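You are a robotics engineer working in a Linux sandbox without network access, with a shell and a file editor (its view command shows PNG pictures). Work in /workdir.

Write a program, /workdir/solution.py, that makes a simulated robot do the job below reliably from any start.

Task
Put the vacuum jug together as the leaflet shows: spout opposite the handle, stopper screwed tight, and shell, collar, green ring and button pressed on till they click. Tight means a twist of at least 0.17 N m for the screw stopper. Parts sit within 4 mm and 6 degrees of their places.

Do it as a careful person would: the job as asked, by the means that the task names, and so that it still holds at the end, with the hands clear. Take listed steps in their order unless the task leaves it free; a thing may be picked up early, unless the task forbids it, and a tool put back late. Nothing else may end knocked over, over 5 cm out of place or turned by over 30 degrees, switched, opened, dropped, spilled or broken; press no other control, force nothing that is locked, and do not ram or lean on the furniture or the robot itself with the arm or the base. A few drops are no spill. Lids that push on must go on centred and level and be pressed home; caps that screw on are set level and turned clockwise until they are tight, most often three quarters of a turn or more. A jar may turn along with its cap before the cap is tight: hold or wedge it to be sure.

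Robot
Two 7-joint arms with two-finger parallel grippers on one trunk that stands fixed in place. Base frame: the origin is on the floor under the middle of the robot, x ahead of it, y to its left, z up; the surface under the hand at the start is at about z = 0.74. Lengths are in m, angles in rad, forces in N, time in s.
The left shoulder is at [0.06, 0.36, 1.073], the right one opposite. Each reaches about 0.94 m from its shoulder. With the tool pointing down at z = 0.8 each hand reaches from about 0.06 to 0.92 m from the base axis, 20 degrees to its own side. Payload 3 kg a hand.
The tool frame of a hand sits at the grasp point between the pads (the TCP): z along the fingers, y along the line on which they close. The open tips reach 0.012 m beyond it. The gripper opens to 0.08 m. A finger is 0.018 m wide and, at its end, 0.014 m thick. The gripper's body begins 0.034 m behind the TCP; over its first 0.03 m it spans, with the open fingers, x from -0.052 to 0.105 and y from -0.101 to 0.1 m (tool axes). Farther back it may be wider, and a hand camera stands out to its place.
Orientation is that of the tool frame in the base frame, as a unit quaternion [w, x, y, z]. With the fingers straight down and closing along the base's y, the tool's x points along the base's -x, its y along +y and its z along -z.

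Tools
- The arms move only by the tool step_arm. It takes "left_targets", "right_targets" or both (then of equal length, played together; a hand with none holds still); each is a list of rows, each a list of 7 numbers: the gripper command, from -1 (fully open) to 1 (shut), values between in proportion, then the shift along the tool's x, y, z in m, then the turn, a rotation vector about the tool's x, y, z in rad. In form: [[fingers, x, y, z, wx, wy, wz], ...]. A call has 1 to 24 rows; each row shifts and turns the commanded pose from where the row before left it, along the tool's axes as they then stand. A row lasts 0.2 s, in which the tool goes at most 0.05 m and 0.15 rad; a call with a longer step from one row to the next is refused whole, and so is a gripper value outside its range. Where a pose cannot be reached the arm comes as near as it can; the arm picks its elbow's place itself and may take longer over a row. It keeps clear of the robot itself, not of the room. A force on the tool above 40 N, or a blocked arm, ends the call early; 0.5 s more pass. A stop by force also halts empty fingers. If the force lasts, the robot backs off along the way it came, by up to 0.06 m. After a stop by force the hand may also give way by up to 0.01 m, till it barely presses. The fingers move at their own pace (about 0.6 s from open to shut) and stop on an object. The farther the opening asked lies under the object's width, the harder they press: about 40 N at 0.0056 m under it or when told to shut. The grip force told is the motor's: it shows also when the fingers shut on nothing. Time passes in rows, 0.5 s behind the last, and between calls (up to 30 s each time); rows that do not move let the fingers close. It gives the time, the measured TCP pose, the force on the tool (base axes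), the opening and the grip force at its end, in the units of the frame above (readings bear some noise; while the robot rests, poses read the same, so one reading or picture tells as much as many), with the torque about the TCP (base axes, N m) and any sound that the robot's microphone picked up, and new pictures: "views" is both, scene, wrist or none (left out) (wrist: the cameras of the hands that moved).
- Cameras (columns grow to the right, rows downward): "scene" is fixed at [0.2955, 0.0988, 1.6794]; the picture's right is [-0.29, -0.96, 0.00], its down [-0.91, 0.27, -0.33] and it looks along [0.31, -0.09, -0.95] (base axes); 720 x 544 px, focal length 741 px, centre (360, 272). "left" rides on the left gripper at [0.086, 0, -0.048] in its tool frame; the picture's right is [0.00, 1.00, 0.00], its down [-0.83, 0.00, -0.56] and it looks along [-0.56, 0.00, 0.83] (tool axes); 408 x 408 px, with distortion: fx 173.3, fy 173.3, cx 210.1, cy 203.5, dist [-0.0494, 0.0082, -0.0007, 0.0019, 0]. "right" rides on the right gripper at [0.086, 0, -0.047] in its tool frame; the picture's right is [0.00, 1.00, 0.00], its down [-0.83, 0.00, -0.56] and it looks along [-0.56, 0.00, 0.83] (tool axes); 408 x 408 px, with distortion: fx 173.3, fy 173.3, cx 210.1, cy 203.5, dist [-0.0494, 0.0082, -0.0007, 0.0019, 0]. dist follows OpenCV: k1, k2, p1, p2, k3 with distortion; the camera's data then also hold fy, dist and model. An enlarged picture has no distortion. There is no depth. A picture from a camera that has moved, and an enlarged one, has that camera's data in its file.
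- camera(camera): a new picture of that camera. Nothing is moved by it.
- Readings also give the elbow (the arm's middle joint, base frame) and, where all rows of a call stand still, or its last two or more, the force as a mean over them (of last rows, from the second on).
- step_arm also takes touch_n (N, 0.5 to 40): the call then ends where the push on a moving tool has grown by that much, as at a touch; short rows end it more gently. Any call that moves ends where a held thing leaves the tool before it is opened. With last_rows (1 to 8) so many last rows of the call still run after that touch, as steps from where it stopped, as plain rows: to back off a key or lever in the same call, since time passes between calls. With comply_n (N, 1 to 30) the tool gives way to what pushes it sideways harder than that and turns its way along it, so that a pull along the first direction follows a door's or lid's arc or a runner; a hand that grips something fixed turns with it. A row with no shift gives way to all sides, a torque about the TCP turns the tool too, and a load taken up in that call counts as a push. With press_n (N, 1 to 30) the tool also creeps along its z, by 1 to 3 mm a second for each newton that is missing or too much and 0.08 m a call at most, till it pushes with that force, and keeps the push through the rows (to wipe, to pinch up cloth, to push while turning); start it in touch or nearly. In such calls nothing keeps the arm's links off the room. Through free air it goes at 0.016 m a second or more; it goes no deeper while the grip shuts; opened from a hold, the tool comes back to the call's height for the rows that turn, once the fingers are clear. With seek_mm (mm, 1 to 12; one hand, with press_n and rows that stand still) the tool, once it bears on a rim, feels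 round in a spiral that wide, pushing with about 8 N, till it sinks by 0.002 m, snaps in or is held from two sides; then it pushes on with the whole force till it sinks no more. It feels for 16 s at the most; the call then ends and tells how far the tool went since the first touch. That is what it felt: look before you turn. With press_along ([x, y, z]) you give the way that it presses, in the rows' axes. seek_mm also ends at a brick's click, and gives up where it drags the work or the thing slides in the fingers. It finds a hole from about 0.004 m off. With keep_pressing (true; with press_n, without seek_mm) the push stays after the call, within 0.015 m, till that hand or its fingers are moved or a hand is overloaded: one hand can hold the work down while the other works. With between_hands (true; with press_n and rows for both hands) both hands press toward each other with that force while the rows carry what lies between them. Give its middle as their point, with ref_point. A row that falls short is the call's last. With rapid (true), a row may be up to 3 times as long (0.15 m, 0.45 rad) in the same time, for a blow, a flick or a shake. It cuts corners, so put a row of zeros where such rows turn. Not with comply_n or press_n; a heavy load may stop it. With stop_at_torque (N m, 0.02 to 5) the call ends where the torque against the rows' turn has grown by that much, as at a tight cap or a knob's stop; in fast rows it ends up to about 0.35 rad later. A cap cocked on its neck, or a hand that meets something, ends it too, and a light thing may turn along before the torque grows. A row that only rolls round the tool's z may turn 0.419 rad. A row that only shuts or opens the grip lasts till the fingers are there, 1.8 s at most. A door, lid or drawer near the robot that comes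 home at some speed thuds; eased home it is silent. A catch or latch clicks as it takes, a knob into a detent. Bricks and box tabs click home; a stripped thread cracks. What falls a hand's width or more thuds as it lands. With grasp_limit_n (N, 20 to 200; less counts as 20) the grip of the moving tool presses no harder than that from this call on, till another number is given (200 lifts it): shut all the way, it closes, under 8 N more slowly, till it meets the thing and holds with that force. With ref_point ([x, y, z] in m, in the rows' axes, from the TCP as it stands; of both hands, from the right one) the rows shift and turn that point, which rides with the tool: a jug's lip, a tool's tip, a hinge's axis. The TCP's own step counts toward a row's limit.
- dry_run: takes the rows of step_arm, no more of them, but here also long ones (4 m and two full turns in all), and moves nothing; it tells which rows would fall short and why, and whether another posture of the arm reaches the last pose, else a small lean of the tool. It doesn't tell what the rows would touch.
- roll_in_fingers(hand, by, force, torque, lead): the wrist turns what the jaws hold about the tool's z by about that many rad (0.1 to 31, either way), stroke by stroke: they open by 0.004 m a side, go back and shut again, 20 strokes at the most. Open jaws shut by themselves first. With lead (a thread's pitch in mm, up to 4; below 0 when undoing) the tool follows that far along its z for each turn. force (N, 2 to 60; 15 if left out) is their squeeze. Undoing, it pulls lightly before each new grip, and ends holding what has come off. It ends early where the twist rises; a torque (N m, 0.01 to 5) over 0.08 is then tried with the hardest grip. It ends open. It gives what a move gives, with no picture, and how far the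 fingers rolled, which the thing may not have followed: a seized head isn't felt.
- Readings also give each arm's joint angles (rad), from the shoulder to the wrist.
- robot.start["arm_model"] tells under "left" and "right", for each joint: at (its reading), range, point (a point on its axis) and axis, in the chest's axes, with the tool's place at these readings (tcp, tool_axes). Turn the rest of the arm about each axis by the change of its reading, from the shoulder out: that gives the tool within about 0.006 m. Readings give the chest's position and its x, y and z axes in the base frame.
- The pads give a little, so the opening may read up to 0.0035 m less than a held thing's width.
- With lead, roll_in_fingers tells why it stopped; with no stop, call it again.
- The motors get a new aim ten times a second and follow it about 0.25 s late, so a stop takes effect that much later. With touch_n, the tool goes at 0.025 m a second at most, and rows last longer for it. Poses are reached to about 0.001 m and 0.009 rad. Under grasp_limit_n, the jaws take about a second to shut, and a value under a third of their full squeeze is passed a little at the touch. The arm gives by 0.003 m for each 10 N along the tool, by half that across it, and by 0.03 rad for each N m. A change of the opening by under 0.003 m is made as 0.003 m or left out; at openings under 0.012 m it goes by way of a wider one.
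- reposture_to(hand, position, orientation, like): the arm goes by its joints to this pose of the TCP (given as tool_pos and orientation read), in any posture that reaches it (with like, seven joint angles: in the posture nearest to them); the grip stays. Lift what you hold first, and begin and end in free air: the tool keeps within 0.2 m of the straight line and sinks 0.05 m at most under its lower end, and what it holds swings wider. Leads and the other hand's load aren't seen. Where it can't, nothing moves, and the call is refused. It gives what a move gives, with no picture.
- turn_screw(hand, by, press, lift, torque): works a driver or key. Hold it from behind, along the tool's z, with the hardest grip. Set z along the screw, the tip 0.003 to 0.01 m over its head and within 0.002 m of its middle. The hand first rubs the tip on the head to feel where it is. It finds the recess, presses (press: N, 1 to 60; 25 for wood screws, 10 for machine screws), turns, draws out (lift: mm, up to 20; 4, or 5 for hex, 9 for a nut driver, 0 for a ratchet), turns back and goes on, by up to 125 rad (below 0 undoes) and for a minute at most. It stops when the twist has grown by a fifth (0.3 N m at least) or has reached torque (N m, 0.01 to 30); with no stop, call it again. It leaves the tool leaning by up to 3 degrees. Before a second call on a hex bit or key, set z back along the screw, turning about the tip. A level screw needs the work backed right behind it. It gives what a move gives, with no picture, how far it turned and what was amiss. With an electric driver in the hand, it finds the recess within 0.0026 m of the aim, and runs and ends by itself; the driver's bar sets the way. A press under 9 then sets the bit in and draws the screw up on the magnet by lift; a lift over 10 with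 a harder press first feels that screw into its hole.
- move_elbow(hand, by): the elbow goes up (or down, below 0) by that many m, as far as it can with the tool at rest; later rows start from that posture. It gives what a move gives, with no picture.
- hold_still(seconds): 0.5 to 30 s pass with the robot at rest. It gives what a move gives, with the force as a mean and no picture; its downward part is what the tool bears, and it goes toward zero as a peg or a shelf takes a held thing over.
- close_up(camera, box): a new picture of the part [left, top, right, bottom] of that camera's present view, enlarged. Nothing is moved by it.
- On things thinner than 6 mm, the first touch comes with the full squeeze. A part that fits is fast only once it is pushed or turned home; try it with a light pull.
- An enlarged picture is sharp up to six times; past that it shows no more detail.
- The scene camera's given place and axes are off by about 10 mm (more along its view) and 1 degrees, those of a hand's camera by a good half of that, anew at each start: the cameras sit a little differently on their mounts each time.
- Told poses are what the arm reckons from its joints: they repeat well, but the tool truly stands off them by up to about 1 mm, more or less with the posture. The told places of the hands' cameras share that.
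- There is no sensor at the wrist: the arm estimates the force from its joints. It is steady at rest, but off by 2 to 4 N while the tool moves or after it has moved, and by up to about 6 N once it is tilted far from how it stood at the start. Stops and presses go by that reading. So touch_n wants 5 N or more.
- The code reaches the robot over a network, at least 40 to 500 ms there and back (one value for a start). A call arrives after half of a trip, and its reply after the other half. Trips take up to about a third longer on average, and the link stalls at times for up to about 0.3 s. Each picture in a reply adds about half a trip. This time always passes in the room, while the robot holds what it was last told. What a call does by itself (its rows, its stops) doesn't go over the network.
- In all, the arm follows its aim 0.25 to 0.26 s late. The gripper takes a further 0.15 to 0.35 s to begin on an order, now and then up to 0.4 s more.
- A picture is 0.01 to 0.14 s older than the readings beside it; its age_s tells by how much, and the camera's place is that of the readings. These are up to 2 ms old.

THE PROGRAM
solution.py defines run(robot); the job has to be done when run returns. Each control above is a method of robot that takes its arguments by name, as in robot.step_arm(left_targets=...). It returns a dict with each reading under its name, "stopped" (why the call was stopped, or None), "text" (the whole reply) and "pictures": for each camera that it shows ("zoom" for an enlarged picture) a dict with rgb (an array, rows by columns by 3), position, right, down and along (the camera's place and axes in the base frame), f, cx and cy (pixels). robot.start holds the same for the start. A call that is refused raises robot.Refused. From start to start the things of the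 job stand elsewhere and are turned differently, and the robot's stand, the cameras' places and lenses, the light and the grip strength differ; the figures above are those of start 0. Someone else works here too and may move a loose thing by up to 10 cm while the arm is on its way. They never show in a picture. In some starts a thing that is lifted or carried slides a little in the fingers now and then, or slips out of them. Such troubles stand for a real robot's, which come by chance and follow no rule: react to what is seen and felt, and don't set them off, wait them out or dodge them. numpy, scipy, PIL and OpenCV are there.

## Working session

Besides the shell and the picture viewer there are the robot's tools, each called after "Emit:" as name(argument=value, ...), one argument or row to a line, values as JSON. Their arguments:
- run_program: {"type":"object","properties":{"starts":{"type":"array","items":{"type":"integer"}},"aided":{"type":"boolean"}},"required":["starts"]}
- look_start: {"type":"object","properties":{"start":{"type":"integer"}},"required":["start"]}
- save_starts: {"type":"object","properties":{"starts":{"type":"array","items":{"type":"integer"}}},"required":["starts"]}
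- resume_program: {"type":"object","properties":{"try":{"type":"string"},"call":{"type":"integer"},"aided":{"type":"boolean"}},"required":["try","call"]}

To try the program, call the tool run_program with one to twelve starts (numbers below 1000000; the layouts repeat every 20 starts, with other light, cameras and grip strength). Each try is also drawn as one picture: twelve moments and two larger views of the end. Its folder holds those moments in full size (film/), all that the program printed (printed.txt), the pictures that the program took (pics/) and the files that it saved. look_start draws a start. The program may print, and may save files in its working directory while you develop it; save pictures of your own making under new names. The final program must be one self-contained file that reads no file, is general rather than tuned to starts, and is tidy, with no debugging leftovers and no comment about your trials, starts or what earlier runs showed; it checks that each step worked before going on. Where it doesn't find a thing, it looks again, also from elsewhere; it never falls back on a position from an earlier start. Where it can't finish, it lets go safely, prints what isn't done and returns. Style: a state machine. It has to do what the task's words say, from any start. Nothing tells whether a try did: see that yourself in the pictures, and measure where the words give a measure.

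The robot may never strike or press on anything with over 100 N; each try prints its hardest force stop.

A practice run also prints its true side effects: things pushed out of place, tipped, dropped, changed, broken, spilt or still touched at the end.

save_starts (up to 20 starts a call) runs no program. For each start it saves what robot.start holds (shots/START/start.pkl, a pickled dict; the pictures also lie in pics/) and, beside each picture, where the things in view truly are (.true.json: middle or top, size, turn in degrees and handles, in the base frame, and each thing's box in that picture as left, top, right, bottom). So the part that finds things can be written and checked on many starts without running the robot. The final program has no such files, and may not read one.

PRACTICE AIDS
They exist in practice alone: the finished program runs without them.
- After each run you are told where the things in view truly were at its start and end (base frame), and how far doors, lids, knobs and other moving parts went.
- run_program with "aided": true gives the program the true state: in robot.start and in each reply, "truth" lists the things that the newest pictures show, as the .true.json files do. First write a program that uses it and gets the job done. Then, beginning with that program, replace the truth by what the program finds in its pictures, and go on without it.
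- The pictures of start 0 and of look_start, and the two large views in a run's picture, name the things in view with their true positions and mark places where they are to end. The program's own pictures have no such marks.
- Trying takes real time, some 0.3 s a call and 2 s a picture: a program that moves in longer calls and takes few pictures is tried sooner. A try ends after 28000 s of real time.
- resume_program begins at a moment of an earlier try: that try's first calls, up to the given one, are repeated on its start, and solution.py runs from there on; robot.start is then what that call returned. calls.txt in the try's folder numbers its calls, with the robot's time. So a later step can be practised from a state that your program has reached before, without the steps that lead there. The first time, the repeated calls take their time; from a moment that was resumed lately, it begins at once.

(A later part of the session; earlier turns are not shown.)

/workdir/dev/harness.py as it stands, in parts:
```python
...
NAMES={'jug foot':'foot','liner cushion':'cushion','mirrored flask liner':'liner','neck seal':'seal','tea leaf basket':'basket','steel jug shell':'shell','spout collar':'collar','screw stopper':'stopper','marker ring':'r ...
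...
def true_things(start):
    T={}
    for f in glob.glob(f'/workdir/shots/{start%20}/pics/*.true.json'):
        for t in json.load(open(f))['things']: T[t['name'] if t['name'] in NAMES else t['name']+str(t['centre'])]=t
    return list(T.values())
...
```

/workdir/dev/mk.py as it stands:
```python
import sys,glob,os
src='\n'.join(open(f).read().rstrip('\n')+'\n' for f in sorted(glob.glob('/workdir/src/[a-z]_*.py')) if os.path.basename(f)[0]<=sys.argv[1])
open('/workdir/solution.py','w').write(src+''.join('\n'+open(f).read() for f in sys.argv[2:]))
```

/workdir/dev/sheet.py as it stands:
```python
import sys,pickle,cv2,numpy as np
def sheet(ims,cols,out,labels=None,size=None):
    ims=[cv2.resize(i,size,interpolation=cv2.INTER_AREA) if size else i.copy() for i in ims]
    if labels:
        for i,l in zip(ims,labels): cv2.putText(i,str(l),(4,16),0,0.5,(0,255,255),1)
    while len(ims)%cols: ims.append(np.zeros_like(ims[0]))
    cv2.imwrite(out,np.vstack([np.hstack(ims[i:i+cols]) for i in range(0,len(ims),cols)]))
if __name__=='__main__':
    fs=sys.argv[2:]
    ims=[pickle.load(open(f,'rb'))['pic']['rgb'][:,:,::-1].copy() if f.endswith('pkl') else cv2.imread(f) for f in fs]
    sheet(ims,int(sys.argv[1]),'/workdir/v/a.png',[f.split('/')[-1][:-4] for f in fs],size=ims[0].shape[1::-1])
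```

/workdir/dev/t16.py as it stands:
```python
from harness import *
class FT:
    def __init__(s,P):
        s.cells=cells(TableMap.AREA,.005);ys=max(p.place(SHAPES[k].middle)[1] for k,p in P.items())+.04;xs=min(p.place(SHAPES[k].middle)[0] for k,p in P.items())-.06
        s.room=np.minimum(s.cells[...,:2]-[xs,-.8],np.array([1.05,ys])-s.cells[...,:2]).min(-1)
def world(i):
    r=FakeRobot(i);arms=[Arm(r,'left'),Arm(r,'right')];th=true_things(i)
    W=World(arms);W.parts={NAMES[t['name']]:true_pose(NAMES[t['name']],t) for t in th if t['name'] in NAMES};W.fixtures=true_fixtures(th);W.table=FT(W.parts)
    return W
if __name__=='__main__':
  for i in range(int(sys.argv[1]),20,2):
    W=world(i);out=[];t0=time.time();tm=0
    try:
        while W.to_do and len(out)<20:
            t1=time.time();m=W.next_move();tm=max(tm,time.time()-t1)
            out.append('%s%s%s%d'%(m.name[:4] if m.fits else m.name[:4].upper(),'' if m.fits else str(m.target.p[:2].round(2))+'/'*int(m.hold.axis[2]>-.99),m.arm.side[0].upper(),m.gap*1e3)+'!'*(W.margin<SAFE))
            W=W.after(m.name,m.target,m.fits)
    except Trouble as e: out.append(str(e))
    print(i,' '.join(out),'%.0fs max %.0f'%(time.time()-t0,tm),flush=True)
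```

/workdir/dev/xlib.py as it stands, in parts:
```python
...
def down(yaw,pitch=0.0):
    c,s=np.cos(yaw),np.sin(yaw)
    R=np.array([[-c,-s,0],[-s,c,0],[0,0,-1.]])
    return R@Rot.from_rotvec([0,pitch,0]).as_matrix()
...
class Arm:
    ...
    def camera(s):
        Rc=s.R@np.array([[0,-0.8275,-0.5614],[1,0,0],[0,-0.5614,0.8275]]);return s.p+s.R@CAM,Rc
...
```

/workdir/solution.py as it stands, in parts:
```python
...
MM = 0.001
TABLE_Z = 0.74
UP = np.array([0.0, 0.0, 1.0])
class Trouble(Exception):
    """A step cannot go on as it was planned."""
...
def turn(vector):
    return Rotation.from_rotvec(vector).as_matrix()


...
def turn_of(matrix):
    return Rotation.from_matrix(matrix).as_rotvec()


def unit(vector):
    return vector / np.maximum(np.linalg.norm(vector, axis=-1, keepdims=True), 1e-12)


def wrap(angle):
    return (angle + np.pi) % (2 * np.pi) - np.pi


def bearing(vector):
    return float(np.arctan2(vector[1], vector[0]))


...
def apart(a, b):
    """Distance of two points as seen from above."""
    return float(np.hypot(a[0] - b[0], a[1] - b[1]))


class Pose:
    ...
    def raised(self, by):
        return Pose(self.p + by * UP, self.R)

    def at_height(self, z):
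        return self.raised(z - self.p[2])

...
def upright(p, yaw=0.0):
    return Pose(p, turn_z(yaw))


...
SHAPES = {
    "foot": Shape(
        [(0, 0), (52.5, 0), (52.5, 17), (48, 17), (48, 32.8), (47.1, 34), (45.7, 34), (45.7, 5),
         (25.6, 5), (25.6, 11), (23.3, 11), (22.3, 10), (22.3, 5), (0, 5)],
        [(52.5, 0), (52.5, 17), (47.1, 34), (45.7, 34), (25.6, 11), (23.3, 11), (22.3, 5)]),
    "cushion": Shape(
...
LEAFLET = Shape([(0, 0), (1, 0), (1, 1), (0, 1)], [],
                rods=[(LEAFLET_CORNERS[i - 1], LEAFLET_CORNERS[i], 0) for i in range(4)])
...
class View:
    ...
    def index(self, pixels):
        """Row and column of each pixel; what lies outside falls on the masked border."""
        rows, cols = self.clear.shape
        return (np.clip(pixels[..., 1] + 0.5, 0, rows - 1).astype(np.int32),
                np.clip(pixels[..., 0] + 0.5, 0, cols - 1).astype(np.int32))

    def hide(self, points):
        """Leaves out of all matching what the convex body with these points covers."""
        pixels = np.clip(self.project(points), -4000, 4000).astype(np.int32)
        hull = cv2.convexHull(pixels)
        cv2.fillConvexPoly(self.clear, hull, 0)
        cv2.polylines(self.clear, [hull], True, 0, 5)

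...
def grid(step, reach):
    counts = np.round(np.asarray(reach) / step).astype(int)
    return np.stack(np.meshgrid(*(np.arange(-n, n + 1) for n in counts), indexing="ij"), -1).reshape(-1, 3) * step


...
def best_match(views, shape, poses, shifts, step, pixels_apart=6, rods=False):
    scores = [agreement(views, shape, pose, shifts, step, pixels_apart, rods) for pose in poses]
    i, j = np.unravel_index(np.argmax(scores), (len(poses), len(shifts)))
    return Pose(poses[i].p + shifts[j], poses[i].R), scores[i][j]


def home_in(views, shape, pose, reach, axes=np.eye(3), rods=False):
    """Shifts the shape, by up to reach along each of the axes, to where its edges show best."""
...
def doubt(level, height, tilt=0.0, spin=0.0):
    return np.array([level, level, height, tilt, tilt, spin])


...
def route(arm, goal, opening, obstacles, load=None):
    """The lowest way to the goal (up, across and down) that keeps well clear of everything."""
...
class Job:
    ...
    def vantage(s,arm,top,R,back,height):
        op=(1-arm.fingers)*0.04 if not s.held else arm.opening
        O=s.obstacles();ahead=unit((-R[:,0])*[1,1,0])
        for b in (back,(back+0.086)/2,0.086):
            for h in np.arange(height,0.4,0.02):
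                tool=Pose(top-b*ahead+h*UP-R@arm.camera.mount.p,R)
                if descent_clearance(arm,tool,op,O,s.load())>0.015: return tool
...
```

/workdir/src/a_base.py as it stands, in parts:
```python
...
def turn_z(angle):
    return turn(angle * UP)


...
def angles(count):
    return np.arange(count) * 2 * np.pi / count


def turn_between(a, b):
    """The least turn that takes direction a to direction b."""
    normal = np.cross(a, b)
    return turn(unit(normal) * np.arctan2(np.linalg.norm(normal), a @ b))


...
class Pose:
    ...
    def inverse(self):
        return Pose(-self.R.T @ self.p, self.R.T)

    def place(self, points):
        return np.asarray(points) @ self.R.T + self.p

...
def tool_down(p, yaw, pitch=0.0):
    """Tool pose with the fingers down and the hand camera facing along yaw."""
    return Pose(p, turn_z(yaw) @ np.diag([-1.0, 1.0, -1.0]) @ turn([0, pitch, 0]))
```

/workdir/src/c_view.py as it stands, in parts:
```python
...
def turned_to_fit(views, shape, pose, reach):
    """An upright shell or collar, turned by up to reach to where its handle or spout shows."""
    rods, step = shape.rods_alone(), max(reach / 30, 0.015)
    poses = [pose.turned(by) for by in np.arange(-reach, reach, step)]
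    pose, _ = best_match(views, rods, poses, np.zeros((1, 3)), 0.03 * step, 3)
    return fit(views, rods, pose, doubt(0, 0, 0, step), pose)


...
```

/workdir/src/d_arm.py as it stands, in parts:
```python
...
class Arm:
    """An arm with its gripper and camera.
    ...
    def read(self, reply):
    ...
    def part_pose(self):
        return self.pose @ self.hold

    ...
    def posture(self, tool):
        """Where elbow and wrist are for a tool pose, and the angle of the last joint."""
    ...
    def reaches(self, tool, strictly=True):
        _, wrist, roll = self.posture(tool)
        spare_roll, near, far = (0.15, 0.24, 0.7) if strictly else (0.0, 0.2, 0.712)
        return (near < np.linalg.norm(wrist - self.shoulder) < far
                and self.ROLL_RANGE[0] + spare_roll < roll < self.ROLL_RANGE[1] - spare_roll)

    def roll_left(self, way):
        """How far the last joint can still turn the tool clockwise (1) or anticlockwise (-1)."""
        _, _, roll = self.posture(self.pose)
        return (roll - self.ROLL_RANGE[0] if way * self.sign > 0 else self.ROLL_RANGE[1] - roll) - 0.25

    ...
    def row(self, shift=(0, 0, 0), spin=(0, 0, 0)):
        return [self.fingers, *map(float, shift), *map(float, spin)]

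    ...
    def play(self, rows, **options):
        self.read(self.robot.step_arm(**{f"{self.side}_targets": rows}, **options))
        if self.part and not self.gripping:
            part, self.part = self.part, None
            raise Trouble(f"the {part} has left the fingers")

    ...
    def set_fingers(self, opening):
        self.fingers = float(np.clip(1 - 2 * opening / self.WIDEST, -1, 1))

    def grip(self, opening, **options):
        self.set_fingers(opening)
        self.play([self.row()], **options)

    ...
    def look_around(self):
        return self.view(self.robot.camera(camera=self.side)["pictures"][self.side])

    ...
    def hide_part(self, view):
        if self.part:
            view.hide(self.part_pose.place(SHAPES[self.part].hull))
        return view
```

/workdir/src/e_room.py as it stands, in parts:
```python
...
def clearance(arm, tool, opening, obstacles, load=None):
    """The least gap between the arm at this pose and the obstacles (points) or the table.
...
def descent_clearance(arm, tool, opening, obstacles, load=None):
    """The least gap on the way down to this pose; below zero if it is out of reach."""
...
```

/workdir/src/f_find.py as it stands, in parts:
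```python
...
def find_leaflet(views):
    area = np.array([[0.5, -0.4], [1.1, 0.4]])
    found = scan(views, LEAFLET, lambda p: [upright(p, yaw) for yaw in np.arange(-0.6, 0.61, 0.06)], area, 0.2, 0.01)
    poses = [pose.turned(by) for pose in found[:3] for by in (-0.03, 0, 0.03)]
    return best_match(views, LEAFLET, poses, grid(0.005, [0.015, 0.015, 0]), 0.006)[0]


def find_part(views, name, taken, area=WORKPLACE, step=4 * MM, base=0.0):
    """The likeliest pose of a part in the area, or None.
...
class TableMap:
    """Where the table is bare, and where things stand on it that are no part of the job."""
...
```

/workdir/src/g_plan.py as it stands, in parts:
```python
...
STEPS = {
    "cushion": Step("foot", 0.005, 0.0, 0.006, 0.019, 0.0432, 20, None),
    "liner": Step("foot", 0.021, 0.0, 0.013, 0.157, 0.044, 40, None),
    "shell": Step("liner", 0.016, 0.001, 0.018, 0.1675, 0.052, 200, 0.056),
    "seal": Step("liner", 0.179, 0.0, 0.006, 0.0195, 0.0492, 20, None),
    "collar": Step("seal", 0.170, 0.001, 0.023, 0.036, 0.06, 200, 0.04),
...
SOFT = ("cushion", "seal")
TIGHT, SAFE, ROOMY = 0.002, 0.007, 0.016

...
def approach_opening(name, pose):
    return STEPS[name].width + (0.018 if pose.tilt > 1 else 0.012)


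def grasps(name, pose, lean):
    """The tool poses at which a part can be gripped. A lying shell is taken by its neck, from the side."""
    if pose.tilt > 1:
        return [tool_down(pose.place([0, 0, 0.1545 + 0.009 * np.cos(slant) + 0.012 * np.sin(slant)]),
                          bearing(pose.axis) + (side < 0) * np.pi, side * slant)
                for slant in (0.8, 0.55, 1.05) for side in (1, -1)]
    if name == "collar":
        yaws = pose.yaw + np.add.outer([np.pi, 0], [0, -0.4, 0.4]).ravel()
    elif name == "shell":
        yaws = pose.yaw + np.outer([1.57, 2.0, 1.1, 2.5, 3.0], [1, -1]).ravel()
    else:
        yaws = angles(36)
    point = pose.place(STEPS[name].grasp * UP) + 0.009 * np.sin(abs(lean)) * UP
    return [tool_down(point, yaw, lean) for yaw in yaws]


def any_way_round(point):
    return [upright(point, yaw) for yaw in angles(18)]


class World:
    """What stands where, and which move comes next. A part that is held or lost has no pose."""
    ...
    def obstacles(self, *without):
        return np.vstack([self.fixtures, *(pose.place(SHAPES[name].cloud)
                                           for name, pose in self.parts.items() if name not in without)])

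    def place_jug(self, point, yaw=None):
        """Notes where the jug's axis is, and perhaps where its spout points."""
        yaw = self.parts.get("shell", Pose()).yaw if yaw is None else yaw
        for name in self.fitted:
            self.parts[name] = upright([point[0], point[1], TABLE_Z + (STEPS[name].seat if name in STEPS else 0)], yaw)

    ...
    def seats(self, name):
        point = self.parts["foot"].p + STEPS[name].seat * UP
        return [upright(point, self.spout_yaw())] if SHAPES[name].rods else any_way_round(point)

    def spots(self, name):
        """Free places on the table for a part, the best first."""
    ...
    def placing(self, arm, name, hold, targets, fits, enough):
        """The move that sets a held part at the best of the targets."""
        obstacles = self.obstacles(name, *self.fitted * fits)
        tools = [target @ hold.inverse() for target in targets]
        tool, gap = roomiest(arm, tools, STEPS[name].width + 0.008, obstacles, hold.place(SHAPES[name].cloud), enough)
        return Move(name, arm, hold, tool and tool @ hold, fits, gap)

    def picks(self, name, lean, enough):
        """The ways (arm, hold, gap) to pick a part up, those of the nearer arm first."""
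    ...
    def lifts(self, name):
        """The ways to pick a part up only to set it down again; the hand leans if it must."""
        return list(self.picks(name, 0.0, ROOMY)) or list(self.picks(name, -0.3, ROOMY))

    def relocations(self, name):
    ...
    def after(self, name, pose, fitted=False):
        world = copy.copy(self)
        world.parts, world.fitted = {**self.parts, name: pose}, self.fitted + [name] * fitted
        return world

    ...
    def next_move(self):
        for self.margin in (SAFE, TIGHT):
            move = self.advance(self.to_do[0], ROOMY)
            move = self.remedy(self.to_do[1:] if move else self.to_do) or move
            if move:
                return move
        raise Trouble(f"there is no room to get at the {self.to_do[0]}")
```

```bash
cd /workdir/dev; cat > t17.py <<'E'
from t16 import *
W=world(3);P=W.parts['shell'];print(P.place([0,0,.165]),P.axis)
O=W.obstacles('shell')
for a in W.arms:
  for t in grasps('shell',P,0):
    print(a.side,[('%.3f'%np.linalg.norm(a.posture(u)[1]-a.shoulder),'%.1f'%a.posture(u)[2],'%.3f'%clearance(a,u,.07,O)) for ph in (-.5,0,.5) for u in [P@Pose(R=turn_z(ph))@P.inverse()@t]])
for i,n in ((12,'cushion'),(16,'collar')):
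    W=world(i);P=W.parts[n];print(i,P.p,P.yaw,[(t['name'],t['centre'],t['size'],t['yaw']) for t in true_things(i) if t['name'] not in NAMES])
    a=W.arms[1]
    for lean in (0,-.3,.3):
        print(lean,[int(1e3*descent_clearance(a,tool_down(P.p+(STEPS[n].grasp+.009*abs(np.sin(lean)))*UP,y,lean),STEPS[n].width+.012,W.fixtures)) for y in angles(36)])
E
python3 t17.py; python3 sheet.py 2 ../shots/12/pics/000_scene.png ../shots/16/pics/000_scene.png
```

```text
[0.284 0.411 0.792] [-0.777  0.629  0.   ]
left [('0.160', '-0.6', '-0.009'), ('0.183', '0.2', '0.030'), ('0.228', '0.9', '-0.009')]
left [('0.160', '-3.7', '-0.011'), ('0.183', '-2.9', '-0.001'), ('0.228', '-2.3', '-0.011')]
left [('0.170', '-0.7', '0.005'), ('0.182', '0.5', '0.030'), ('0.225', '1.1', '0.005')]
left [('0.170', '-3.8', '0.005'), ('0.182', '-2.7', '0.025'), ('0.225', '-2.0', '0.005')]
left [('0.184', '-0.6', '-0.022'), ('0.202', '0.1', '0.023'), ('0.239', '0.7', '-0.022')]
left [('0.184', '-3.8', '-0.031'), ('0.202', '-3.1', '-0.023'), ('0.239', '-2.5', '-0.031')]
right [('0.742', '-0.7', '-0.009'), ('0.800', '-1.1', '0.030'), ('0.873', '-1.4', '-0.009')]
right [('0.742', '-3.8', '-0.011'), ('0.800', '2.1', '-0.001'), ('0.873', '1.7', '-0.011')]
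right [('0.705', '-0.6', '0.005'), ('0.772', '-1.1', '0.030'), ('0.860', '-1.3', '0.005')]
right [('0.705', '-3.7', '0.005'), ('0.772', '2.1', '0.025'), ('0.860', '1.8', '0.005')]
right [('0.785', '-0.6', '-0.022'), ('0.827', '-1.1', '0.023'), ('0.880', '-1.5', '-0.022')]
right [('0.785', '-3.8', '-0.031'), ('0.827', '2.1', '-0.023'), ('0.880', '1.7', '-0.031')]
12 [ 0.545 -0.304  0.74 ] 2.5656340004316642 [('oval serving board', [0.568, -0.51, 0.832], [0.32, 0.154, 0.018], -90.0), ('oval serving board', [0.626, -0.51, 0.832], [0.32, 0.154, 0.018], -90.0), ('oval serving board', [0.684, -0.51, 0.832], [0.32, 0.154, 0.018], -90.0), ('oval serving board', [0.742, -0.51, 0.832], [0.32, 0.154, 0.018], -90.0), ('board holder', [0.654, -0.51, 0.777], [0.188, 0.236, 0.075], -90.0), ('jug leaflet', [0.794, 0.037, 0.873], [0.42, 0.193, 0.265], -91.0)]
0 [0, 0, 0, 0, 0, 0, 0, 0, 0, 0, 0, 0, 0, 0, 0, 0, 0, 0, 0, 0, 0, -1000, -1000, -1000, -1000, -1000, 0, 0, 0, 0, 0, 0, 0, 0, 0, 0]
-0.3 [0, 0, 0, -4, -9, -12, -14, -15, -15, -15, -15, -15, -15, -15, -15, -13, -9, -4, 0, 0, 0, 0, -1000, -1000, -1000, -1000, -1000, -1000, -1000, -1000, 0, 0, 0, 0, 0, 0]
0.3 [0, 0, 0, 0, 0, 0, 0, 0, 0, 0, 0, 0, 0, 0, 0, 0, 0, 0, 0, 0, -1000, -1000, -1000, -1000, -14, -15, -15, -15, -15, -15, -15, -15, -15, -13, -9, -4]
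16 [ 0.626 -0.225  0.74 ] -2.652900463031381 [('oval serving board', [0.618, -0.46, 0.832], [0.32, 0.154, 0.018], -90.0), ('oval serving board', [0.676, -0.46, 0.832], [0.32, 0.154, 0.018], -90.0), ('oval serving board', [0.734, -0.46, 0.832], [0.32, 0.154, 0.018], -90.0), ('jug leaflet', [0.836, -0.021, 0.873], [0.42, 0.193, 0.265], -102.0), ('board holder', [0.704, -0.46, 0.777], [0.188, 0.236, 0.075], -90.0), ('oval serving board', [0.792, -0.46, 0.832], [0.32, 0.154, 0.018], -90.0)]
0 [0, 0, 0, 0, 0, 0, 0, 0, 0, 0, 0, 0, 0, 0, 0, 0, 0, 0, 0, 0, 0, 0, -1000, -1000, -1000, -1000, -1000, 4, 4, 0, 0, 0, 0, 0, 0, 0]
-0.3 [0, 0, 0, 0, 0, 0, 0, 0, 0, 0, 0, 0, 0, 0, 0, 0, 0, 0, 0, 0, 0, 0, -1000, -1000, -1000, -1000, -1000, -1000, -1000, 7, 0, 0, 0, 0, 0, 0]
0.3 [0, 0, 0, 0, 0, 0, 0, 0, 0, 0, 0, 0, 0, 0, 0, 0, 0, 0, 0, 0, 0, -1000, -1000, -1000, -1000, 0, 0, 0, 0, 0, 0, 0, 0, 0, 0, 0]
```

View /workdir/v/a.png

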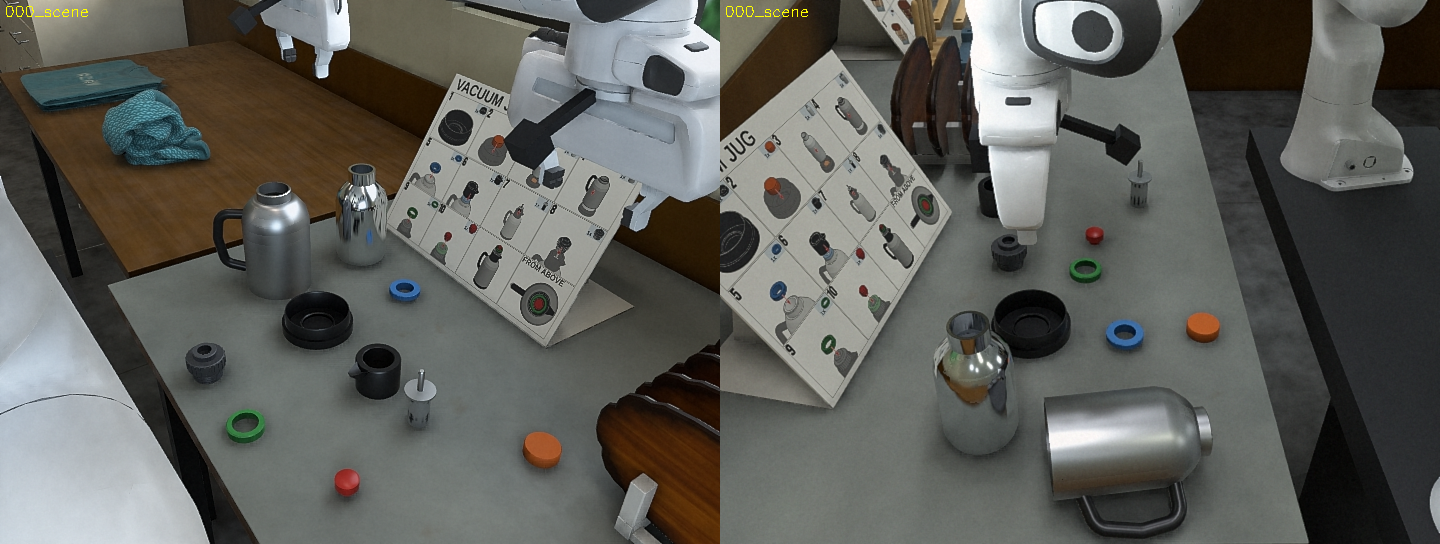

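```bash
cd /workdir; python3 - <<'E'
def sub(path, pairs):
    s=open(path).read()
    for a,b in pairs:
        assert a in s,(path,a)
        s=s.replace(a,b)
    open(path,'w').write(s)
sub('src/g_plan.py',[
('''        return [tool_down(pose.place([0, 0, 0.1545 + 0.009 * np.cos(slant) + 0.012 * np.sin(slant)]),
                          bearing(pose.axis) + (side < 0) * np.pi, side * slant)
                for slant in (0.8, 0.55, 1.05) for side in (1, -1)]
    if name == "collar":
        yaws = pose.yaw + np.add.outer([np.pi, 0], [0, -0.4, 0.4]).ravel()
''','''        tools = [tool_down(pose.place([0, 0, 0.1545 + 0.009 * np.cos(slant) + 0.012 * np.sin(slant)]),
                           bearing(pose.axis) + (side < 0) * np.pi, side * slant)
                 for slant in (0.8, 0.55, 1.05) for side in (1, -1)]
        return [pose.turned(roll) @ pose.inverse() @ tool for roll in {lean, -lean} for tool in tools]
    if name == "collar":
        yaws = pose.yaw + np.add.outer([0, -0.35, 0.35, -0.7, 0.7], [np.pi, 0]).ravel()
'''),
('''        return list(self.picks(name, 0.0, ROOMY)) or list(self.picks(name, -0.3, ROOMY))
''','''        return next(filter(None, (list(self.picks(name, lean, ROOMY)) for lean in LEANS)), [])
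'''),
('TIGHT, SAFE, ROOMY =','LEANS = (0.0, -0.25, -0.4, -0.5)\nTIGHT, SAFE, ROOMY =')])
sub('src/d_arm.py',[("(0.15, 0.24, 0.7) if strictly else (0.0, 0.2, 0.712)","(0.15, 0.24, 0.708) if strictly else (0.0, 0.21, 0.714)")])
E
cat > src/h_job.py <<'E'

# ---------------------------------------------------------------- the job

SURVEY_STATIONS = [(0.36, 0.28, -0.05), (0.59, 0.28, 0.3), (0.59, 0.05, 0.3), (0.36, 0.05, -0.05)]
CALIBRATION_STATIONS = [(1.6, 0.086, 0.21), (1.2, 0.22, 0.21), (0.2, 0.0, 0.21), (0.2, 0.086, 0.42), (0.0, 0.2, 0.36),
                        (0.0, 0.28, 0.21), (-1.2, 0.22, 0.21), (-2.9, 0.086, 0.21), (-2.9, 0.0, 0.33)]
SHELL_BORE_Z = 0.151
PLAIN = 0.35
SCREW_PRESS, SCREW_TWIST = 14, 0.3
MOST_TROUBLES, MOST_TIME = 14, 1500


class Job:
    """The state machine. A state is a method that returns the next state.

    survey -> calibrate -> locate -> choose -> pick -> carry -> set_aside -> choose
                                                             -> aim -> insert -> press, screw or release -> inspect -> choose
    Trouble in any state leads to recover.
    """

    def __init__(self, robot):
        self.robot = robot
        self.arms = [Arm(robot, "left"), Arm(robot, "right")]
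        self.arm = self.arms[0]
        self.world = World(self.arms)
        self.views = []
        self.move = None
        self.unchecked = None
        self.jug_lost = False
        self.troubles = 0
        self.faults = {}

    def run(self):
        state = self.survey
        while state:
            try:
                state = state()
            except (Trouble, self.robot.Refused) as trouble:
                print(f"{state.__name__}: {trouble}")
                self.troubles += 1
                state = self.recover if state != self.finish else None
        for name in self.world.to_do:
            print(f"Not done: the {name} is not fitted.")
        for fault in self.faults.values():
            print(f"Not sure: {fault}.")
        if not self.world.to_do and not self.faults:
            print("The jug is put together.")

    # ------------------------------------------------------------ moving and measuring

    def travel(self, goal):
        if np.linalg.norm(goal.p - self.arm.pose.p) + np.linalg.norm(goal.R - self.arm.pose.R) > 1e-6:
            self.arm.move(*route(self.arm, goal, self.world.obstacles()))

    def park(self, arm):
        goal = tool_down([0.3, 0.56 * arm.sign, 1.15], 0.5 * arm.sign)
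        if apart(arm.pose.p, goal.p) > 0.03:
            self.arm = arm
            self.travel(goal)

    def use(self, arm):
        self.park(self.arms[arm is self.arms[0]])
        self.arm = arm

    def overhead(self, name, pose, tool):
        """Where the camera looks straight down on a part, with the hand turned as the tool is."""
        top, yaw = pose.place(SHAPES[name].height * UP), bearing(tool.R[:, 1]) - np.pi / 2
        for back in (0.0, CAMERA_OFFSET / 2, CAMERA_OFFSET):
            found = vantage(self.arm, top, yaw, self.world.obstacles(), back, 0.1)
            if found:
                return found
        return tool.raised(0.15)

    def measure(self, shape, guess, tools, reach, freedom):
        """Looks at a shape from each of the tool poses. Gives its pose, or None if it is not there."""
        self.views = []
        for tool in tools:
            self.travel(tool)
            self.views.append(self.arm.hide_part(self.arm.look_at(shape, guess, max(reach))))
            pose = home_in(self.views, shape, guess, reach)
            pose, _ = fit(self.views, shape, pose, freedom, Pose(pose.place(shape.middle)))
            if min(fit([view], shape, pose, doubt(0.3 * MM, 0.3 * MM))[1] for view in self.views) < PLAIN:
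                return None
        return pose

    def measure_yaw(self, name, pose, reach):
        """Looks at the handle or the spout and gives the part's pose turned to match."""
        view = self.arm.look_at(SHAPES[name], pose, 0.01)
        turned, quality = turned_to_fit([view], SHAPES[name], pose, reach)
        if quality < PLAIN and reach < np.pi:
            turned, quality = turned_to_fit([view], SHAPES[name], pose, np.pi)
        return turned if quality >= PLAIN else pose

    def measure_hold(self):
        """Looks how the part sits in the fingers, since it may have slid."""
        arm = self.arm
        if arm.part == "shell" and arm.hold.axis[2] > -0.99:
            return self.measure_swing()
        shape = CLOSE[arm.part]
        view = arm.look_at(shape, arm.part_pose, 4 * MM)
        sideways, tilt = arm.part not in SOFT, arm.part not in SOFT and shape.height < 0.1
        pose = home_in([view], shape, arm.part_pose, [0, 2 * MM * sideways, 5 * MM], arm.pose.R)
        pose, quality = fit([view], shape, pose, [0, MM * sideways, MM, 0.01 * tilt, 0.02 * tilt, 0],
                            Pose(pose.place(shape.middle), arm.pose.R))
        if quality < PLAIN and sideways:
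            raise Trouble(f"the {arm.part} does not sit right in the fingers")
        if arm.part == "collar":
            pose, _ = turned_to_fit([view], SHAPES["collar"], pose, 0.06)
        arm.hold = arm.pose.inverse() @ pose
        if arm.part == "shell":
            self.measure_skirt()

    def measure_skirt(self):
        """Finds from its lower end how the upright shell hangs."""
        arm = self.arm
        view = arm.look_at(SKIRT, arm.part_pose, 8 * MM)
        pose = arm.part_pose
        neck = Pose(pose.place(SHAPES["shell"].height * UP))
        skirt, _ = fit([view], SKIRT, home_in([view], SKIRT, pose, [8 * MM, 8 * MM, 0]), doubt(MM, 0))
        pose = neck @ Pose(R=turn_between(pose.axis, neck.p - skirt.p)) @ neck.inverse() @ pose
        pose, quality = fit([view], SKIRT, pose, doubt(0, 0, 0.005), neck)
        if quality < PLAIN:
            raise Trouble("the shell does not hang straight")
        arm.hold, self.views = arm.pose.inverse() @ pose, [view]

    def measure_swing(self):
        """Finds how far the shell, held at a slant, has swung toward plumb between the pads."""
        arm, shape, hinge = self.arm, SHAPES["shell"], Pose([0, 0, 0.005])
        view = arm.look_at(shape, arm.part_pose, 0.05)
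        axis, up = arm.hold.axis, arm.pose.R[2]
        plumb = wrap(np.arctan2(up[0], up[2]) - np.arctan2(axis[0], axis[2]))
        poses = [arm.pose @ hinge @ Pose(R=turn([0, swing, 0])) @ hinge.inverse() @ arm.hold
                 for swing in np.arange(min(plumb, 0) - 0.15, max(plumb, 0) + 0.15, 0.03)]
        pose, _ = best_match([view], shape, poses, grid(MM, [4 * MM, 2 * MM, 4 * MM]) @ arm.pose.R.T, MM, 8)
        pose, quality = fit([view], shape, pose, [2 * MM, MM, 2 * MM, 0.03, 0.03, 0.02], arm.pose)
        if quality < PLAIN:
            raise Trouble("the shell does not sit right in the fingers")
        arm.hold = arm.pose.inverse() @ pose

    def line_up(self, goal):
        """Brings the held part to the goal, coming at it anew until the arm lands true."""
        arm = self.arm
        pilot = SHELL_BORE_Z * UP * (arm.part == "shell")
        for attempt in range(8):
            tool = goal @ arm.hold.inverse()
            aside = Pose(tool.p + 3 * MM * unit(np.cross(tool.p - arm.shoulder, UP)) + 4 * MM * UP, tool.R)
            arm.move(aside, tool.raised(4 * MM), tool, step=0.02)
            self.measure_hold()
            pose, slack = arm.part_pose, 1 + 0.2 * attempt
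            lean = np.linalg.norm(pose.axis - goal.axis) * SHAPES[arm.part].height
            if apart(pose.place(pilot), goal.place(pilot)) < 0.3 * MM * slack and lean < MM * slack:
                return

    def push_home(self, most):
        """Pushes down by small steps until there is a click or the force has grown by most; then eases off."""
        arm, idle = self.arm, self.arm.push
        for _ in range(14):
            if arm.clicked or arm.push - idle > most:
                break
            arm.play([arm.row([0, 0, 1.2 * MM])])
        arm.play([arm.row([0, 0, -arm.GIVE * max(arm.push - idle, 0)])])

    def let_go(self):
        arm, name = self.arm, self.move.name
        arm.part = None
        arm.grip(STEPS[name].width + (0.007 if arm.pose.tilt > 3 else 0.018))
        arm.move(arm.pose @ Pose([0, 0, -0.045]), step=0.02)

    # ------------------------------------------------------------ states: finding things

    def survey(self):
        """Takes pictures of the whole table, from other angles each time."""
        yaw = (0.0, 0.4, -0.4)[self.troubles % 3]
        self.views = []
        for arm in sorted(self.arms, key=lambda arm: arm is not self.arm):
            self.use(arm)
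            arm.set_fingers(arm.WIDEST)
            for x, y, pitch in SURVEY_STATIONS:
                self.travel(tool_down([x, y * arm.sign - 0.01, 1.1], yaw, pitch))
                self.views.append(arm.look_around())
        return self.locate if all(arm.camera.calibrated for arm in self.arms) else self.calibrate

    def calibrate(self):
        """Looks at the foot from many sides to learn how each camera sits on its hand."""
        self.world.fixtures = find_leaflet(self.views).place(LEAFLET.cloud)
        foot, shape = find_part(self.views, "foot", self.world.fixtures, step=8 * MM), SHAPES["foot"]
        if foot is None:
            raise Trouble("the foot is not to be seen")
        for arm in sorted(self.arms, key=lambda arm: arm is not self.arm):
            if arm.camera.calibrated:
                continue
            self.use(arm)
            views, mounts = [], []
            for roll, back, height in CALIBRATION_STATIONS:
                yaw = bearing(foot.p - arm.shoulder) + arm.sign * roll
                tool = vantage(arm, foot.place(shape.height * UP), yaw, self.world.fixtures, back, height)
                if tool:
                    self.travel(tool)
                    views.append(arm.look_at(shape, foot, 0.02))
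                    mounts.append(arm.pose.inverse() @ views[-1].told)
            foot, agreeing = calibrate(arm.camera, views, foot) if views else (foot, 0)
            if agreeing < max(3, 0.7 * len(views)):
                arm.camera.fix = Pose()
                raise Trouble("the views of the foot do not agree")
            arm.camera.mount = Pose(np.mean([mount.p for mount in mounts], 0),
                                    Rotation.from_matrix([mount.R for mount in mounts]).mean().as_matrix())
            arm.camera.calibrated = True
        self.world.place_jug(foot.p)
        return self.locate

    def find_jug(self, taken):
        """Looks in the views for the jug round its last place."""
        world = self.world
        name = [name for name in ("foot", "liner", "shell") if name in world.fitted][-1]
        last = world.parts[name].p
        pose = find_part(self.views, name, taken, last[:2] + [[-0.15], [0.15]], base=last[2] - TABLE_Z)
        if pose is None:
            raise Trouble("the jug is not to be seen")
        world.place_jug(pose.p, pose.yaw)
        self.jug_lost = False

    def locate(self):
        """Finds the leaflet, the loose parts and the free table in the survey's pictures."""
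        world, views = self.world, self.views
        leaflet = find_leaflet(views)
        known = [leaflet.place(LEAFLET.cloud)]
        if self.jug_lost:
            self.find_jug(known[0])
        for view in views:
            view.hide(leaflet.place(LEAFLET.hull))
        parts = {}
        for name in world.fitted + [name for name in SEARCH_ORDER if name in world.to_do and name != self.unchecked]:
            pose = world.parts[name] if name in world.fitted else find_part(views, name, np.vstack(known))
            if pose is None:
                raise Trouble(f"the {name} is not to be seen")
            parts[name] = pose
            known.append(pose.place(SHAPES[name].cloud))
            for view in views:
                view.hide(pose.place(SHAPES[name].hull))
        if world.table is None:
            world.table = TableMap(views, parts.values(), np.vstack(known))
        world.parts, world.fixtures = parts, np.vstack([known[0], world.table.foreign])
        return self.choose

    def seek_jug(self):
        """With a part in the hand, looks from high up for where the jug has gone."""
        arm, world = self.arm, self.world
        jug = world.parts["foot"].p
        top = max(world.parts[name].p[2] + SHAPES[name].height for name in world.fitted)
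        height = top - TABLE_Z + 0.16 + SHAPES[arm.part].height
        self.views = []
        for swing, back in ((0.9, 0.0), (0.3, 0.2), (0.0, -0.08), (-0.9, 0.1), (-1.8, 0.0)):
            yaw = bearing(jug - arm.shoulder) + arm.sign * swing + 0.3 * (self.troubles % 2)
            tool = vantage(arm, jug, yaw, world.obstacles(), back, max(height, 0.3))
            if tool:
                self.travel(arm.pose.at_height(max(arm.pose.p[2], tool.p[2])))
                self.travel(tool)
                self.views.append(arm.hide_part(arm.look_around()))
        self.find_jug(world.obstacles(*world.fitted))
        return self.carry

    # ------------------------------------------------------------ states: moving a part

    def choose(self):
        if self.unchecked:
            return self.inspect
        if not self.world.to_do or self.arm.time > MOST_TIME:
            return self.finish
        self.move = self.world.next_move()
        return self.pick

    def pick(self):
        world, (name, arm, hold) = self.world, self.move[:3]
        self.use(arm)
        pose, step = world.parts[name], STEPS[name]
        tool, opening = pose @ hold.inverse(), approach_opening(name, pose)
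        arm.set_fingers(opening)
        if pose.tilt > 1:
            seen = self.measure(SHAPES[name], pose, [tool.raised(0.14), tool.raised(0.07)],
                                [0.008, 0.008, 0], doubt(2 * MM, 0, 0, 0.03))
        else:
            seen = self.measure(CLOSE[name], pose, [self.overhead(name, pose, tool), tool.raised(0.045)],
                                [0.008, 0.008, 0.002], doubt(MM, MM))
        if seen is None:
            raise Trouble(f"the {name} is no longer where it was")
        if name == "collar":
            seen = self.measure_yaw(name, seen, 0.2)
        tool = seen.at_height(pose.p[2]) @ hold.inverse()
        arm.move(tool.raised(0.035), step=0.02)
        if arm.descend(arm.pose.p[2] - tool.p[2], 0.005) > 3 * MM:
            raise Trouble(f"something is in the way over the {name}")
        arm.grip(step.width - 0.006 if name == "seal" else 0, grasp_limit_n=step.squeeze)
        if not (arm.gripping and -0.008 < arm.opening - step.width < 0.002):
            raise Trouble(f"the fingers have missed the {name}")
        arm.part, arm.hold = name, arm.pose.inverse() @ seen
        arm.hold.p[1] -= arm.hold.place(CLOSE[name].middle)[1]
        del world.parts[name]
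        arm.move(arm.pose.raised(0.16 if pose.tilt > 1 else 0.03), step=0.012)
        self.measure_hold()
        return self.carry

    def carry(self):
        """Decides, by how the part really sits in the hand, how it is to be set down."""
        arm, world, name = self.arm, self.world, self.arm.part
        if self.move.fits:
            move = world.placing(arm, name, arm.hold, world.seats(name), True, ROOMY)
            if move.target:
                self.move = move
                return self.aim
        for spot in itertools.chain([] if self.move.fits else [self.move.target.p], world.spots(name)):
            move = world.placing(arm, name, arm.hold, [self.move.target.at_height(TABLE_Z)] * (spot is self.move.target.p), False, ROOMY)
            if move.gap < SAFE:
                move = world.placing(arm, name, arm.hold, any_way_round(spot), False, ROOMY)
            if move.gap >= TIGHT:
                self.move = move
                return self.set_aside
        raise Trouble(f"there is no place for the {name}")

    def set_aside(self):
        arm, name, target = self.arm, self.move.name, self.move.target
        for _ in range(3):
            self.travel(target.raised(0.03) @ arm.hold.inverse())
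            self.measure_hold()
            if arm.part_pose.tilt < 0.03:
                break
        arm.move(target.raised(0.012) @ arm.hold.inverse(), step=0.01)
        arm.descend(arm.part_pose.p[2] - TABLE_Z + 3 * MM, 1.5 * MM)
        pose = arm.part_pose
        if pose.p[2] > TABLE_Z + 5 * MM:
            self.move = self.move._replace(target=upright(list(self.world.spots(name))[self.troubles % 3]))
            raise Trouble(f"something is in the way under the {name}")
        self.world.parts[name] = upright(pose.p, pose.yaw).at_height(TABLE_Z)
        self.let_go()
        return self.choose

    # ------------------------------------------------------------ states: fitting a part

    def aim(self):
        """Measures, with the hand that holds the part, where the jug stands."""
        arm, world, name, target = self.arm, self.world, self.move.name, self.move.target
        step = STEPS[name]
        tool, onto = target @ arm.hold.inverse(), world.parts[step.onto]
        tools = [self.overhead(step.onto, onto, tool)] + [tool.raised(step.entry + 0.02)] * (name != "shell")
        seen = self.measure(FITTED[step.onto], onto, tools, [0.006, 0.006, 0.002], doubt(MM, MM))
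        if seen is None:
            self.jug_lost = True
            raise Trouble("the jug is no longer where it was")
        world.place_jug(seen.p)
        self.move = self.move._replace(target=Pose(seen.at_height(target.p[2]).p, target.R))
        return self.sleeve if name == "shell" else self.insert

    def sleeve(self):
        """Lowers the shell over the liner, and aims its neck at the liner's and its skirt at the foot."""
        arm, target, foot = self.arm, self.move.target, self.world.parts["foot"]
        self.travel(target.raised(0.182) @ arm.hold.inverse())
        self.measure_hold()
        arm.move(target.raised(0.175) @ arm.hold.inverse())
        if arm.descend(0.13, 0.005) > 3 * MM:
            raise Trouble("the shell does not go over the liner")
        self.measure_hold()
        self.views[0].hide(arm.part_pose.place(SHAPES["shell"].hull))
        shape = SHAPES["foot"]
        seen, quality = fit(self.views, shape, home_in(self.views, shape, foot, [3 * MM, 3 * MM, 0]), doubt(MM, 0))
        if quality >= PLAIN:
            base = seen.at_height(target.p[2]).p
            leaning = turn_between(UP, target.place(SHELL_BORE_Z * UP) - base)
            self.move = self.move._replace(target=Pose(base, leaning @ target.R))
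        return self.insert

    def insert(self):
        arm, name, target = self.arm, self.move.name, self.move.target
        step = STEPS[name]
        arm.clicked = False
        self.line_up(target.raised(step.entry + 3 * MM))
        for feel in (False, True):
            if feel:
                arm.play([arm.row()] * 2, press_n=8, seek_mm=3)
            arm.descend(arm.part_pose.p[2] - target.p[2] + 2 * MM, 1.5 * MM)
            if arm.part_pose.p[2] - target.p[2] < step.rest + 3 * MM:
                arm.part, self.unchecked = None, name
                return self.screw if name == "stopper" else self.release if step.pusher is None else self.press
        raise Trouble(f"the {name} does not go in")

    def press(self):
        """Presses the part on till it clicks: in the grip, and if that slips, with the fingertips."""
        arm, name = self.arm, self.move.name
        self.push_home(28)
        if not arm.clicked:
            self.let_go()
            arm.grip(STEPS[name].pusher)
            arm.descend(0.06, 1.5 * MM)
            self.push_home(33)
            arm.move(arm.pose.raised(0.04), step=0.02)
        if not arm.clicked:
            self.faults[name] = f"the {name} was pressed on but no click was heard"
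        return self.release if arm.gripping else self.inspect

    def screw(self):
        """Turns the stopper clockwise till it is tight. Pressing on it keeps the jug from turning along."""
        arm, seat = self.arm, self.move.target
        idle, turned = self.mean_twist(), 0.0
        self.faults["stopper"] = "the stopper was not felt to be tight"
        while turned < 20:
            if arm.roll_left(1) < 0.2 or not arm.gripping:
                arm.grip(0.064)
                yaw = bearing(arm.pose.R[:, 1]) - np.pi / 2
                start = tool_down(seat.p + 0.037 * UP, yaw)
                arm.move(start.at_height(max(start.p[2], arm.pose.p[2])))
                arm.move(*(start.turned(-by) for by in np.linspace(0, arm.roll_left(-1), 40)))
                arm.grip(0, grasp_limit_n=200)
            count = int(np.clip(arm.roll_left(1) / 0.1, 1, 8))
            arm.play([arm.row(spin=[0, 0, 0.1])] * count, press_n=SCREW_PRESS, keep_pressing=True, stop_at_torque=SCREW_TWIST)
            turned += 0.1 * count
            if arm.twist - idle > SCREW_TWIST / 2 and self.mean_twist(press_n=SCREW_PRESS, keep_pressing=True) - idle > SCREW_TWIST:
                del self.faults["stopper"]
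                break
            if arm.roll_left(1) < 0.2:
                arm.play([arm.row([0, 0, -arm.GIVE * SCREW_PRESS])])
        arm.play([arm.row([0, 0, -arm.GIVE * SCREW_PRESS])])
        return self.release

    def mean_twist(self, **options):
        readings = []
        for _ in range(4):
            self.arm.play([self.arm.row()] * 2, **options)
            readings.append(self.arm.twist)
        return np.mean(readings)

    def release(self):
        self.let_go()
        return self.inspect

    def inspect(self):
        """Checks from two sides that the part sits level and at its height."""
        world, name = self.world, self.unchecked
        seat, tool = self.move.target, self.move.target @ self.move.hold.inverse()
        yaw = bearing(self.arm.pose.R[:, 1]) - np.pi / 2
        world.parts[name] = seat = upright(seat.p, seat.yaw)
        tools = [tool_down(tool.p + 0.045 * UP, yaw), self.overhead(name, seat, tool_down(tool.p, yaw))]
        seen = self.measure(FITTED[name], seat.raised(3 * MM), tools, [0.004, 0.004, 0.007], doubt(MM, MM, 0.03))
        if seen is None:
            del world.parts[name]
            self.unchecked = None
            raise Trouble(f"the {name} is not to be seen in the jug")
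        if seen.p[2] - seat.p[2] > 2.5 * MM or seen.tilt > 0.07:
            world.parts[name] = upright(seen.p, seat.yaw)
            self.unchecked = None
            self.troubles += 1
            return self.choose
        if name == "collar":
            seen = self.measure_yaw(name, upright(seen.p, seat.yaw), 0.2)
        world.fitted.append(name)
        self.unchecked = None
        if name in ("shell", "collar", "stopper"):
            axis = Pose(seen.at_height(world.parts["shell"].p[2]).p, world.parts["shell"].R)
            world.place_jug(seen.p, self.measure_yaw("shell", axis, 0.5).yaw)
        if name == "collar" and abs(wrap(seen.yaw - world.parts["shell"].yaw)) > 0.1:
            self.faults["spout"] = "the spout does not seem to be opposite the handle"
        return self.choose

    # ------------------------------------------------------------ states: when something has gone wrong

    def recover(self):
        """Gets the hand clear, and takes the job up again where that can be done."""
        arm = self.arm
        if self.troubles > MOST_TROUBLES or arm.time > MOST_TIME:
            return self.finish
        arm.play([arm.row()] * 3)
        if not arm.part:
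            arm.grip(min(arm.opening + 0.008, arm.WIDEST))
        if arm.pose.p[2] < 1.0 + 0.1 * (arm.part == "shell"):
            arm.move(arm.pose.raised(0.2 if arm.part == "shell" else 0.1), step=0.02)
        if arm.part:
            return self.seek_jug if self.jug_lost else self.carry
        return self.inspect if self.unchecked else self.survey

    def finish(self):
        if self.arm.part:
            self.move = self.move._replace(fits=False, target=upright(next(self.world.spots(self.arm.part))))
            self.carry()()
        for arm in sorted(self.arms, key=lambda arm: arm is not self.arm):
            self.park(arm)


def run(robot):
    Job(robot).run()
E
cat > dev/spy.py <<'E'

# ---------------------------------------------------------------- dev spy
import pickle, time as _time, traceback
np.set_printoptions(suppress=True, precision=2, linewidth=200)
_out=open('log.txt','w')
def say(*a): print(*a,file=_out,flush=True)
def mm(v): return (np.asarray(v)*1e3).round(1)
class Spy:
    def __init__(s,robot): s.robot=robot;s.start=robot.start;s.n=0;s.Refused=robot.Refused;s.t=0;s.pic=None
    def __getattr__(s,k):
        def call(**a):
            s.n+=1;o=getattr(s.robot,k)(**a);s.t=o.get('t',s.t)
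            if o.get('pictures'): s.pic=list(o['pictures'].values())[0]
            odd=[l[:230] for l in o['text'].split('\n') if not l.startswith(('left_','right_','left ','right ','chest','t:','stops so far'))]
            if k not in('close_up','camera') and odd:
                say('      #',s.n,'touch' if 'changed by as much' in odd[0] and len(odd)==1 else odd)
            return o
        return call
_views=[];_q=[]
_view=Arm.view
def view(s,picture):
    v=_view(s,picture);v.idx=len(_views)
    _views.append(dict(pic={k:(cv2.imencode('.jpg',x,[1,97,cv2.IMWRITE_JPEG_SAMPLING_FACTOR,cv2.IMWRITE_JPEG_SAMPLING_FACTOR_444])[1] if k=='rgb' else x) for k,x in picture.items()},hand=s.side,opening=s.opening,call=s.robot.n,
        fix=(s.camera.fix.p,s.camera.fix.R),mount=(s.camera.mount.p,s.camera.mount.R),held=s.part and (s.part,s.hold.p.copy(),s.hold.R)))
    return v
Arm.view=view
_look=Arm.look_at
def look_at(s,shape,pose,margin):
    v=_look(s,shape,pose,margin);_views[-1].update(name=[k for k,x in SHAPES.items() if x.outline is shape.outline][0],zone=shape.zone,pose=(pose.p,pose.R));return v
Arm.look_at=look_at
_fit=fit
def fit(*a,**k):
    r=_fit(*a,**k);_q.append(r[1]);return r
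def wrapm(cls,name,before=None,after=None):
    f=getattr(cls,name)
    def g(s,*a,**k):
        del _q[:];b=before and before(s,*a,**k);r=f(s,*a,**k)
        if after: after(s,b,r,*a,**k)
        return r
    g.__name__=name;setattr(cls,name,g)
def qs(n=4): return 'q '+' '.join('%.2f'%x for x in _q[-n:])+' v%d'%(len(_views)-1)
wrapm(Job,'measure',None,lambda s,b,r,sh,g,*a:say('   measure',_views[-1]['name'],r and (mm(r.p-g.p),'z',mm(r.p[2]-.74),'tilt %.3f'%r.tilt),qs(5)))
wrapm(Job,'measure_yaw',None,lambda s,b,r,n,g,*a:say('   yaw',n,'%.1f d%.1f'%(np.degrees(r.yaw),np.degrees(wrap(r.yaw-g.yaw))),qs(2)))
wrapm(Job,'measure_hold',lambda s:s.arm.hold,lambda s,b,r:say('   hold',mm(s.arm.hold.place(CLOSE[s.arm.part].middle)-b.place(CLOSE[s.arm.part].middle)),mm(turn_of(s.arm.hold.R@b.R.T)),'w%.1f'%(s.arm.opening*1e3),qs(3)))
wrapm(Job,'line_up',None,lambda s,b,r,g:say('   lined',mm(s.arm.part_pose.p-g.p),mm(s.arm.part_pose.axis-g.axis)[:2]))
wrapm(Job,'mean_twist',None,lambda s,b,r,**k:say('   twist %.2f z%.1f F%.1f roll %.2f'%(r,s.arm.pose.p[2]*1e3,s.arm.push,s.arm.roll)))
wrapm(Job,'push_home',lambda s,m:(s.robot.n,s.arm.pose.p[2]),lambda s,b,r,m:say('   push',s.robot.n-b[0],'dz',mm(s.arm.pose.p[2]-b[1]),s.arm.clicked,'F%.1f'%s.arm.push))
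_desc=Arm.descend
def descend(s,d,st):
    r=_desc(s,d,st);say('   descend',mm(d),'short',mm(r),'F%.1f'%s.push);return r
Arm.descend=descend
_cal=calibrate
def calibrate(cam,views,foot):
    r=_cal(cam,views,foot);say('   cal',mm(cam.fix.p),mm(turn_of(cam.fix.R)),mm(r[0].p),r[1],'of',len(views),qs(len(views)));return r
def pk(x): return (x.p,x.R)
def dump(s):
    w=s.world;m=s.move
    pickle.dump(dict(n=s.robot.n,parts={k:pk(p) for k,p in w.parts.items()},fitted=w.fitted,fixtures=w.fixtures,table=w.table and {k:v for k,v in w.table.__dict__.items() if k!='cells'},arm=s.arms.index(s.arm),
      move=m and (m.name,s.arms.index(m.arm),pk(m.hold),pk(m.target),m.fits,m.gap),unchecked=s.unchecked,
      arms=[(pk(a.camera.fix),pk(a.camera.mount),a.fingers,a.bias,a.part,pk(a.hold)) for a in s.arms]),open('state_%03d.pkl'%s.robot.n,'wb'))
def enter(name):
    def f(s):
        m=s.move
        say('%s c%d t%.0f'%(name,s.robot.n,s.robot.t),*([m.name,m.arm.side,'fits' if m.fits else m.target.p[:2],'gap %d'%(m.gap*1e3),'lean %.2f'%np.arccos(-m.hold.axis[2])] if name in('pick','aim','set_aside') else []))
        if name in('choose','aim'): dump(s)
    return f
for _n in 'survey calibrate locate seek_jug choose pick carry set_aside aim sleeve insert press screw release inspect recover finish'.split():
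    wrapm(Job,_n,enter(_n),(lambda s,b,r:say('   ',' '.join('%s%s'%(k[:4],mm(p.place(SHAPES[k].middle)[:2]).round().astype(int)) for k,p in s.world.parts.items()))) if _n=='locate' else None)
_print=print
def print(*a,**k):
    _print(*a,**k)
    if not k: say('!!',*a)
def run(robot):
    r=Spy(robot)
    try: Job(r).run()
    finally:
        _print('calls',r.n,'t %.0f'%r.t);pickle.dump(_views,open('views.pkl','wb'))
E
python3 dev/mk.py h dev/spy.py; python3 -c "
import ast;ast.parse(open('solution.py').read())"; python3 -m pyflakes solution.py 2>/dev/null | head; grep -n "^heard\|^t:" -r runs/018_start5/calls.txt | head -3; head -5 runs/018_start5/calls.txt | cut -c1-200; df -h /workdir | tail -1; du -sh runs
```

```text
1 1.6 s step_arm
2 3.8 s step_arm
3 5.9 s step_arm
4 9.8 s step_arm
5 13.3 s step_arm
/dev/vda        252G  2.1G   80G   3% /
666M	runs
```

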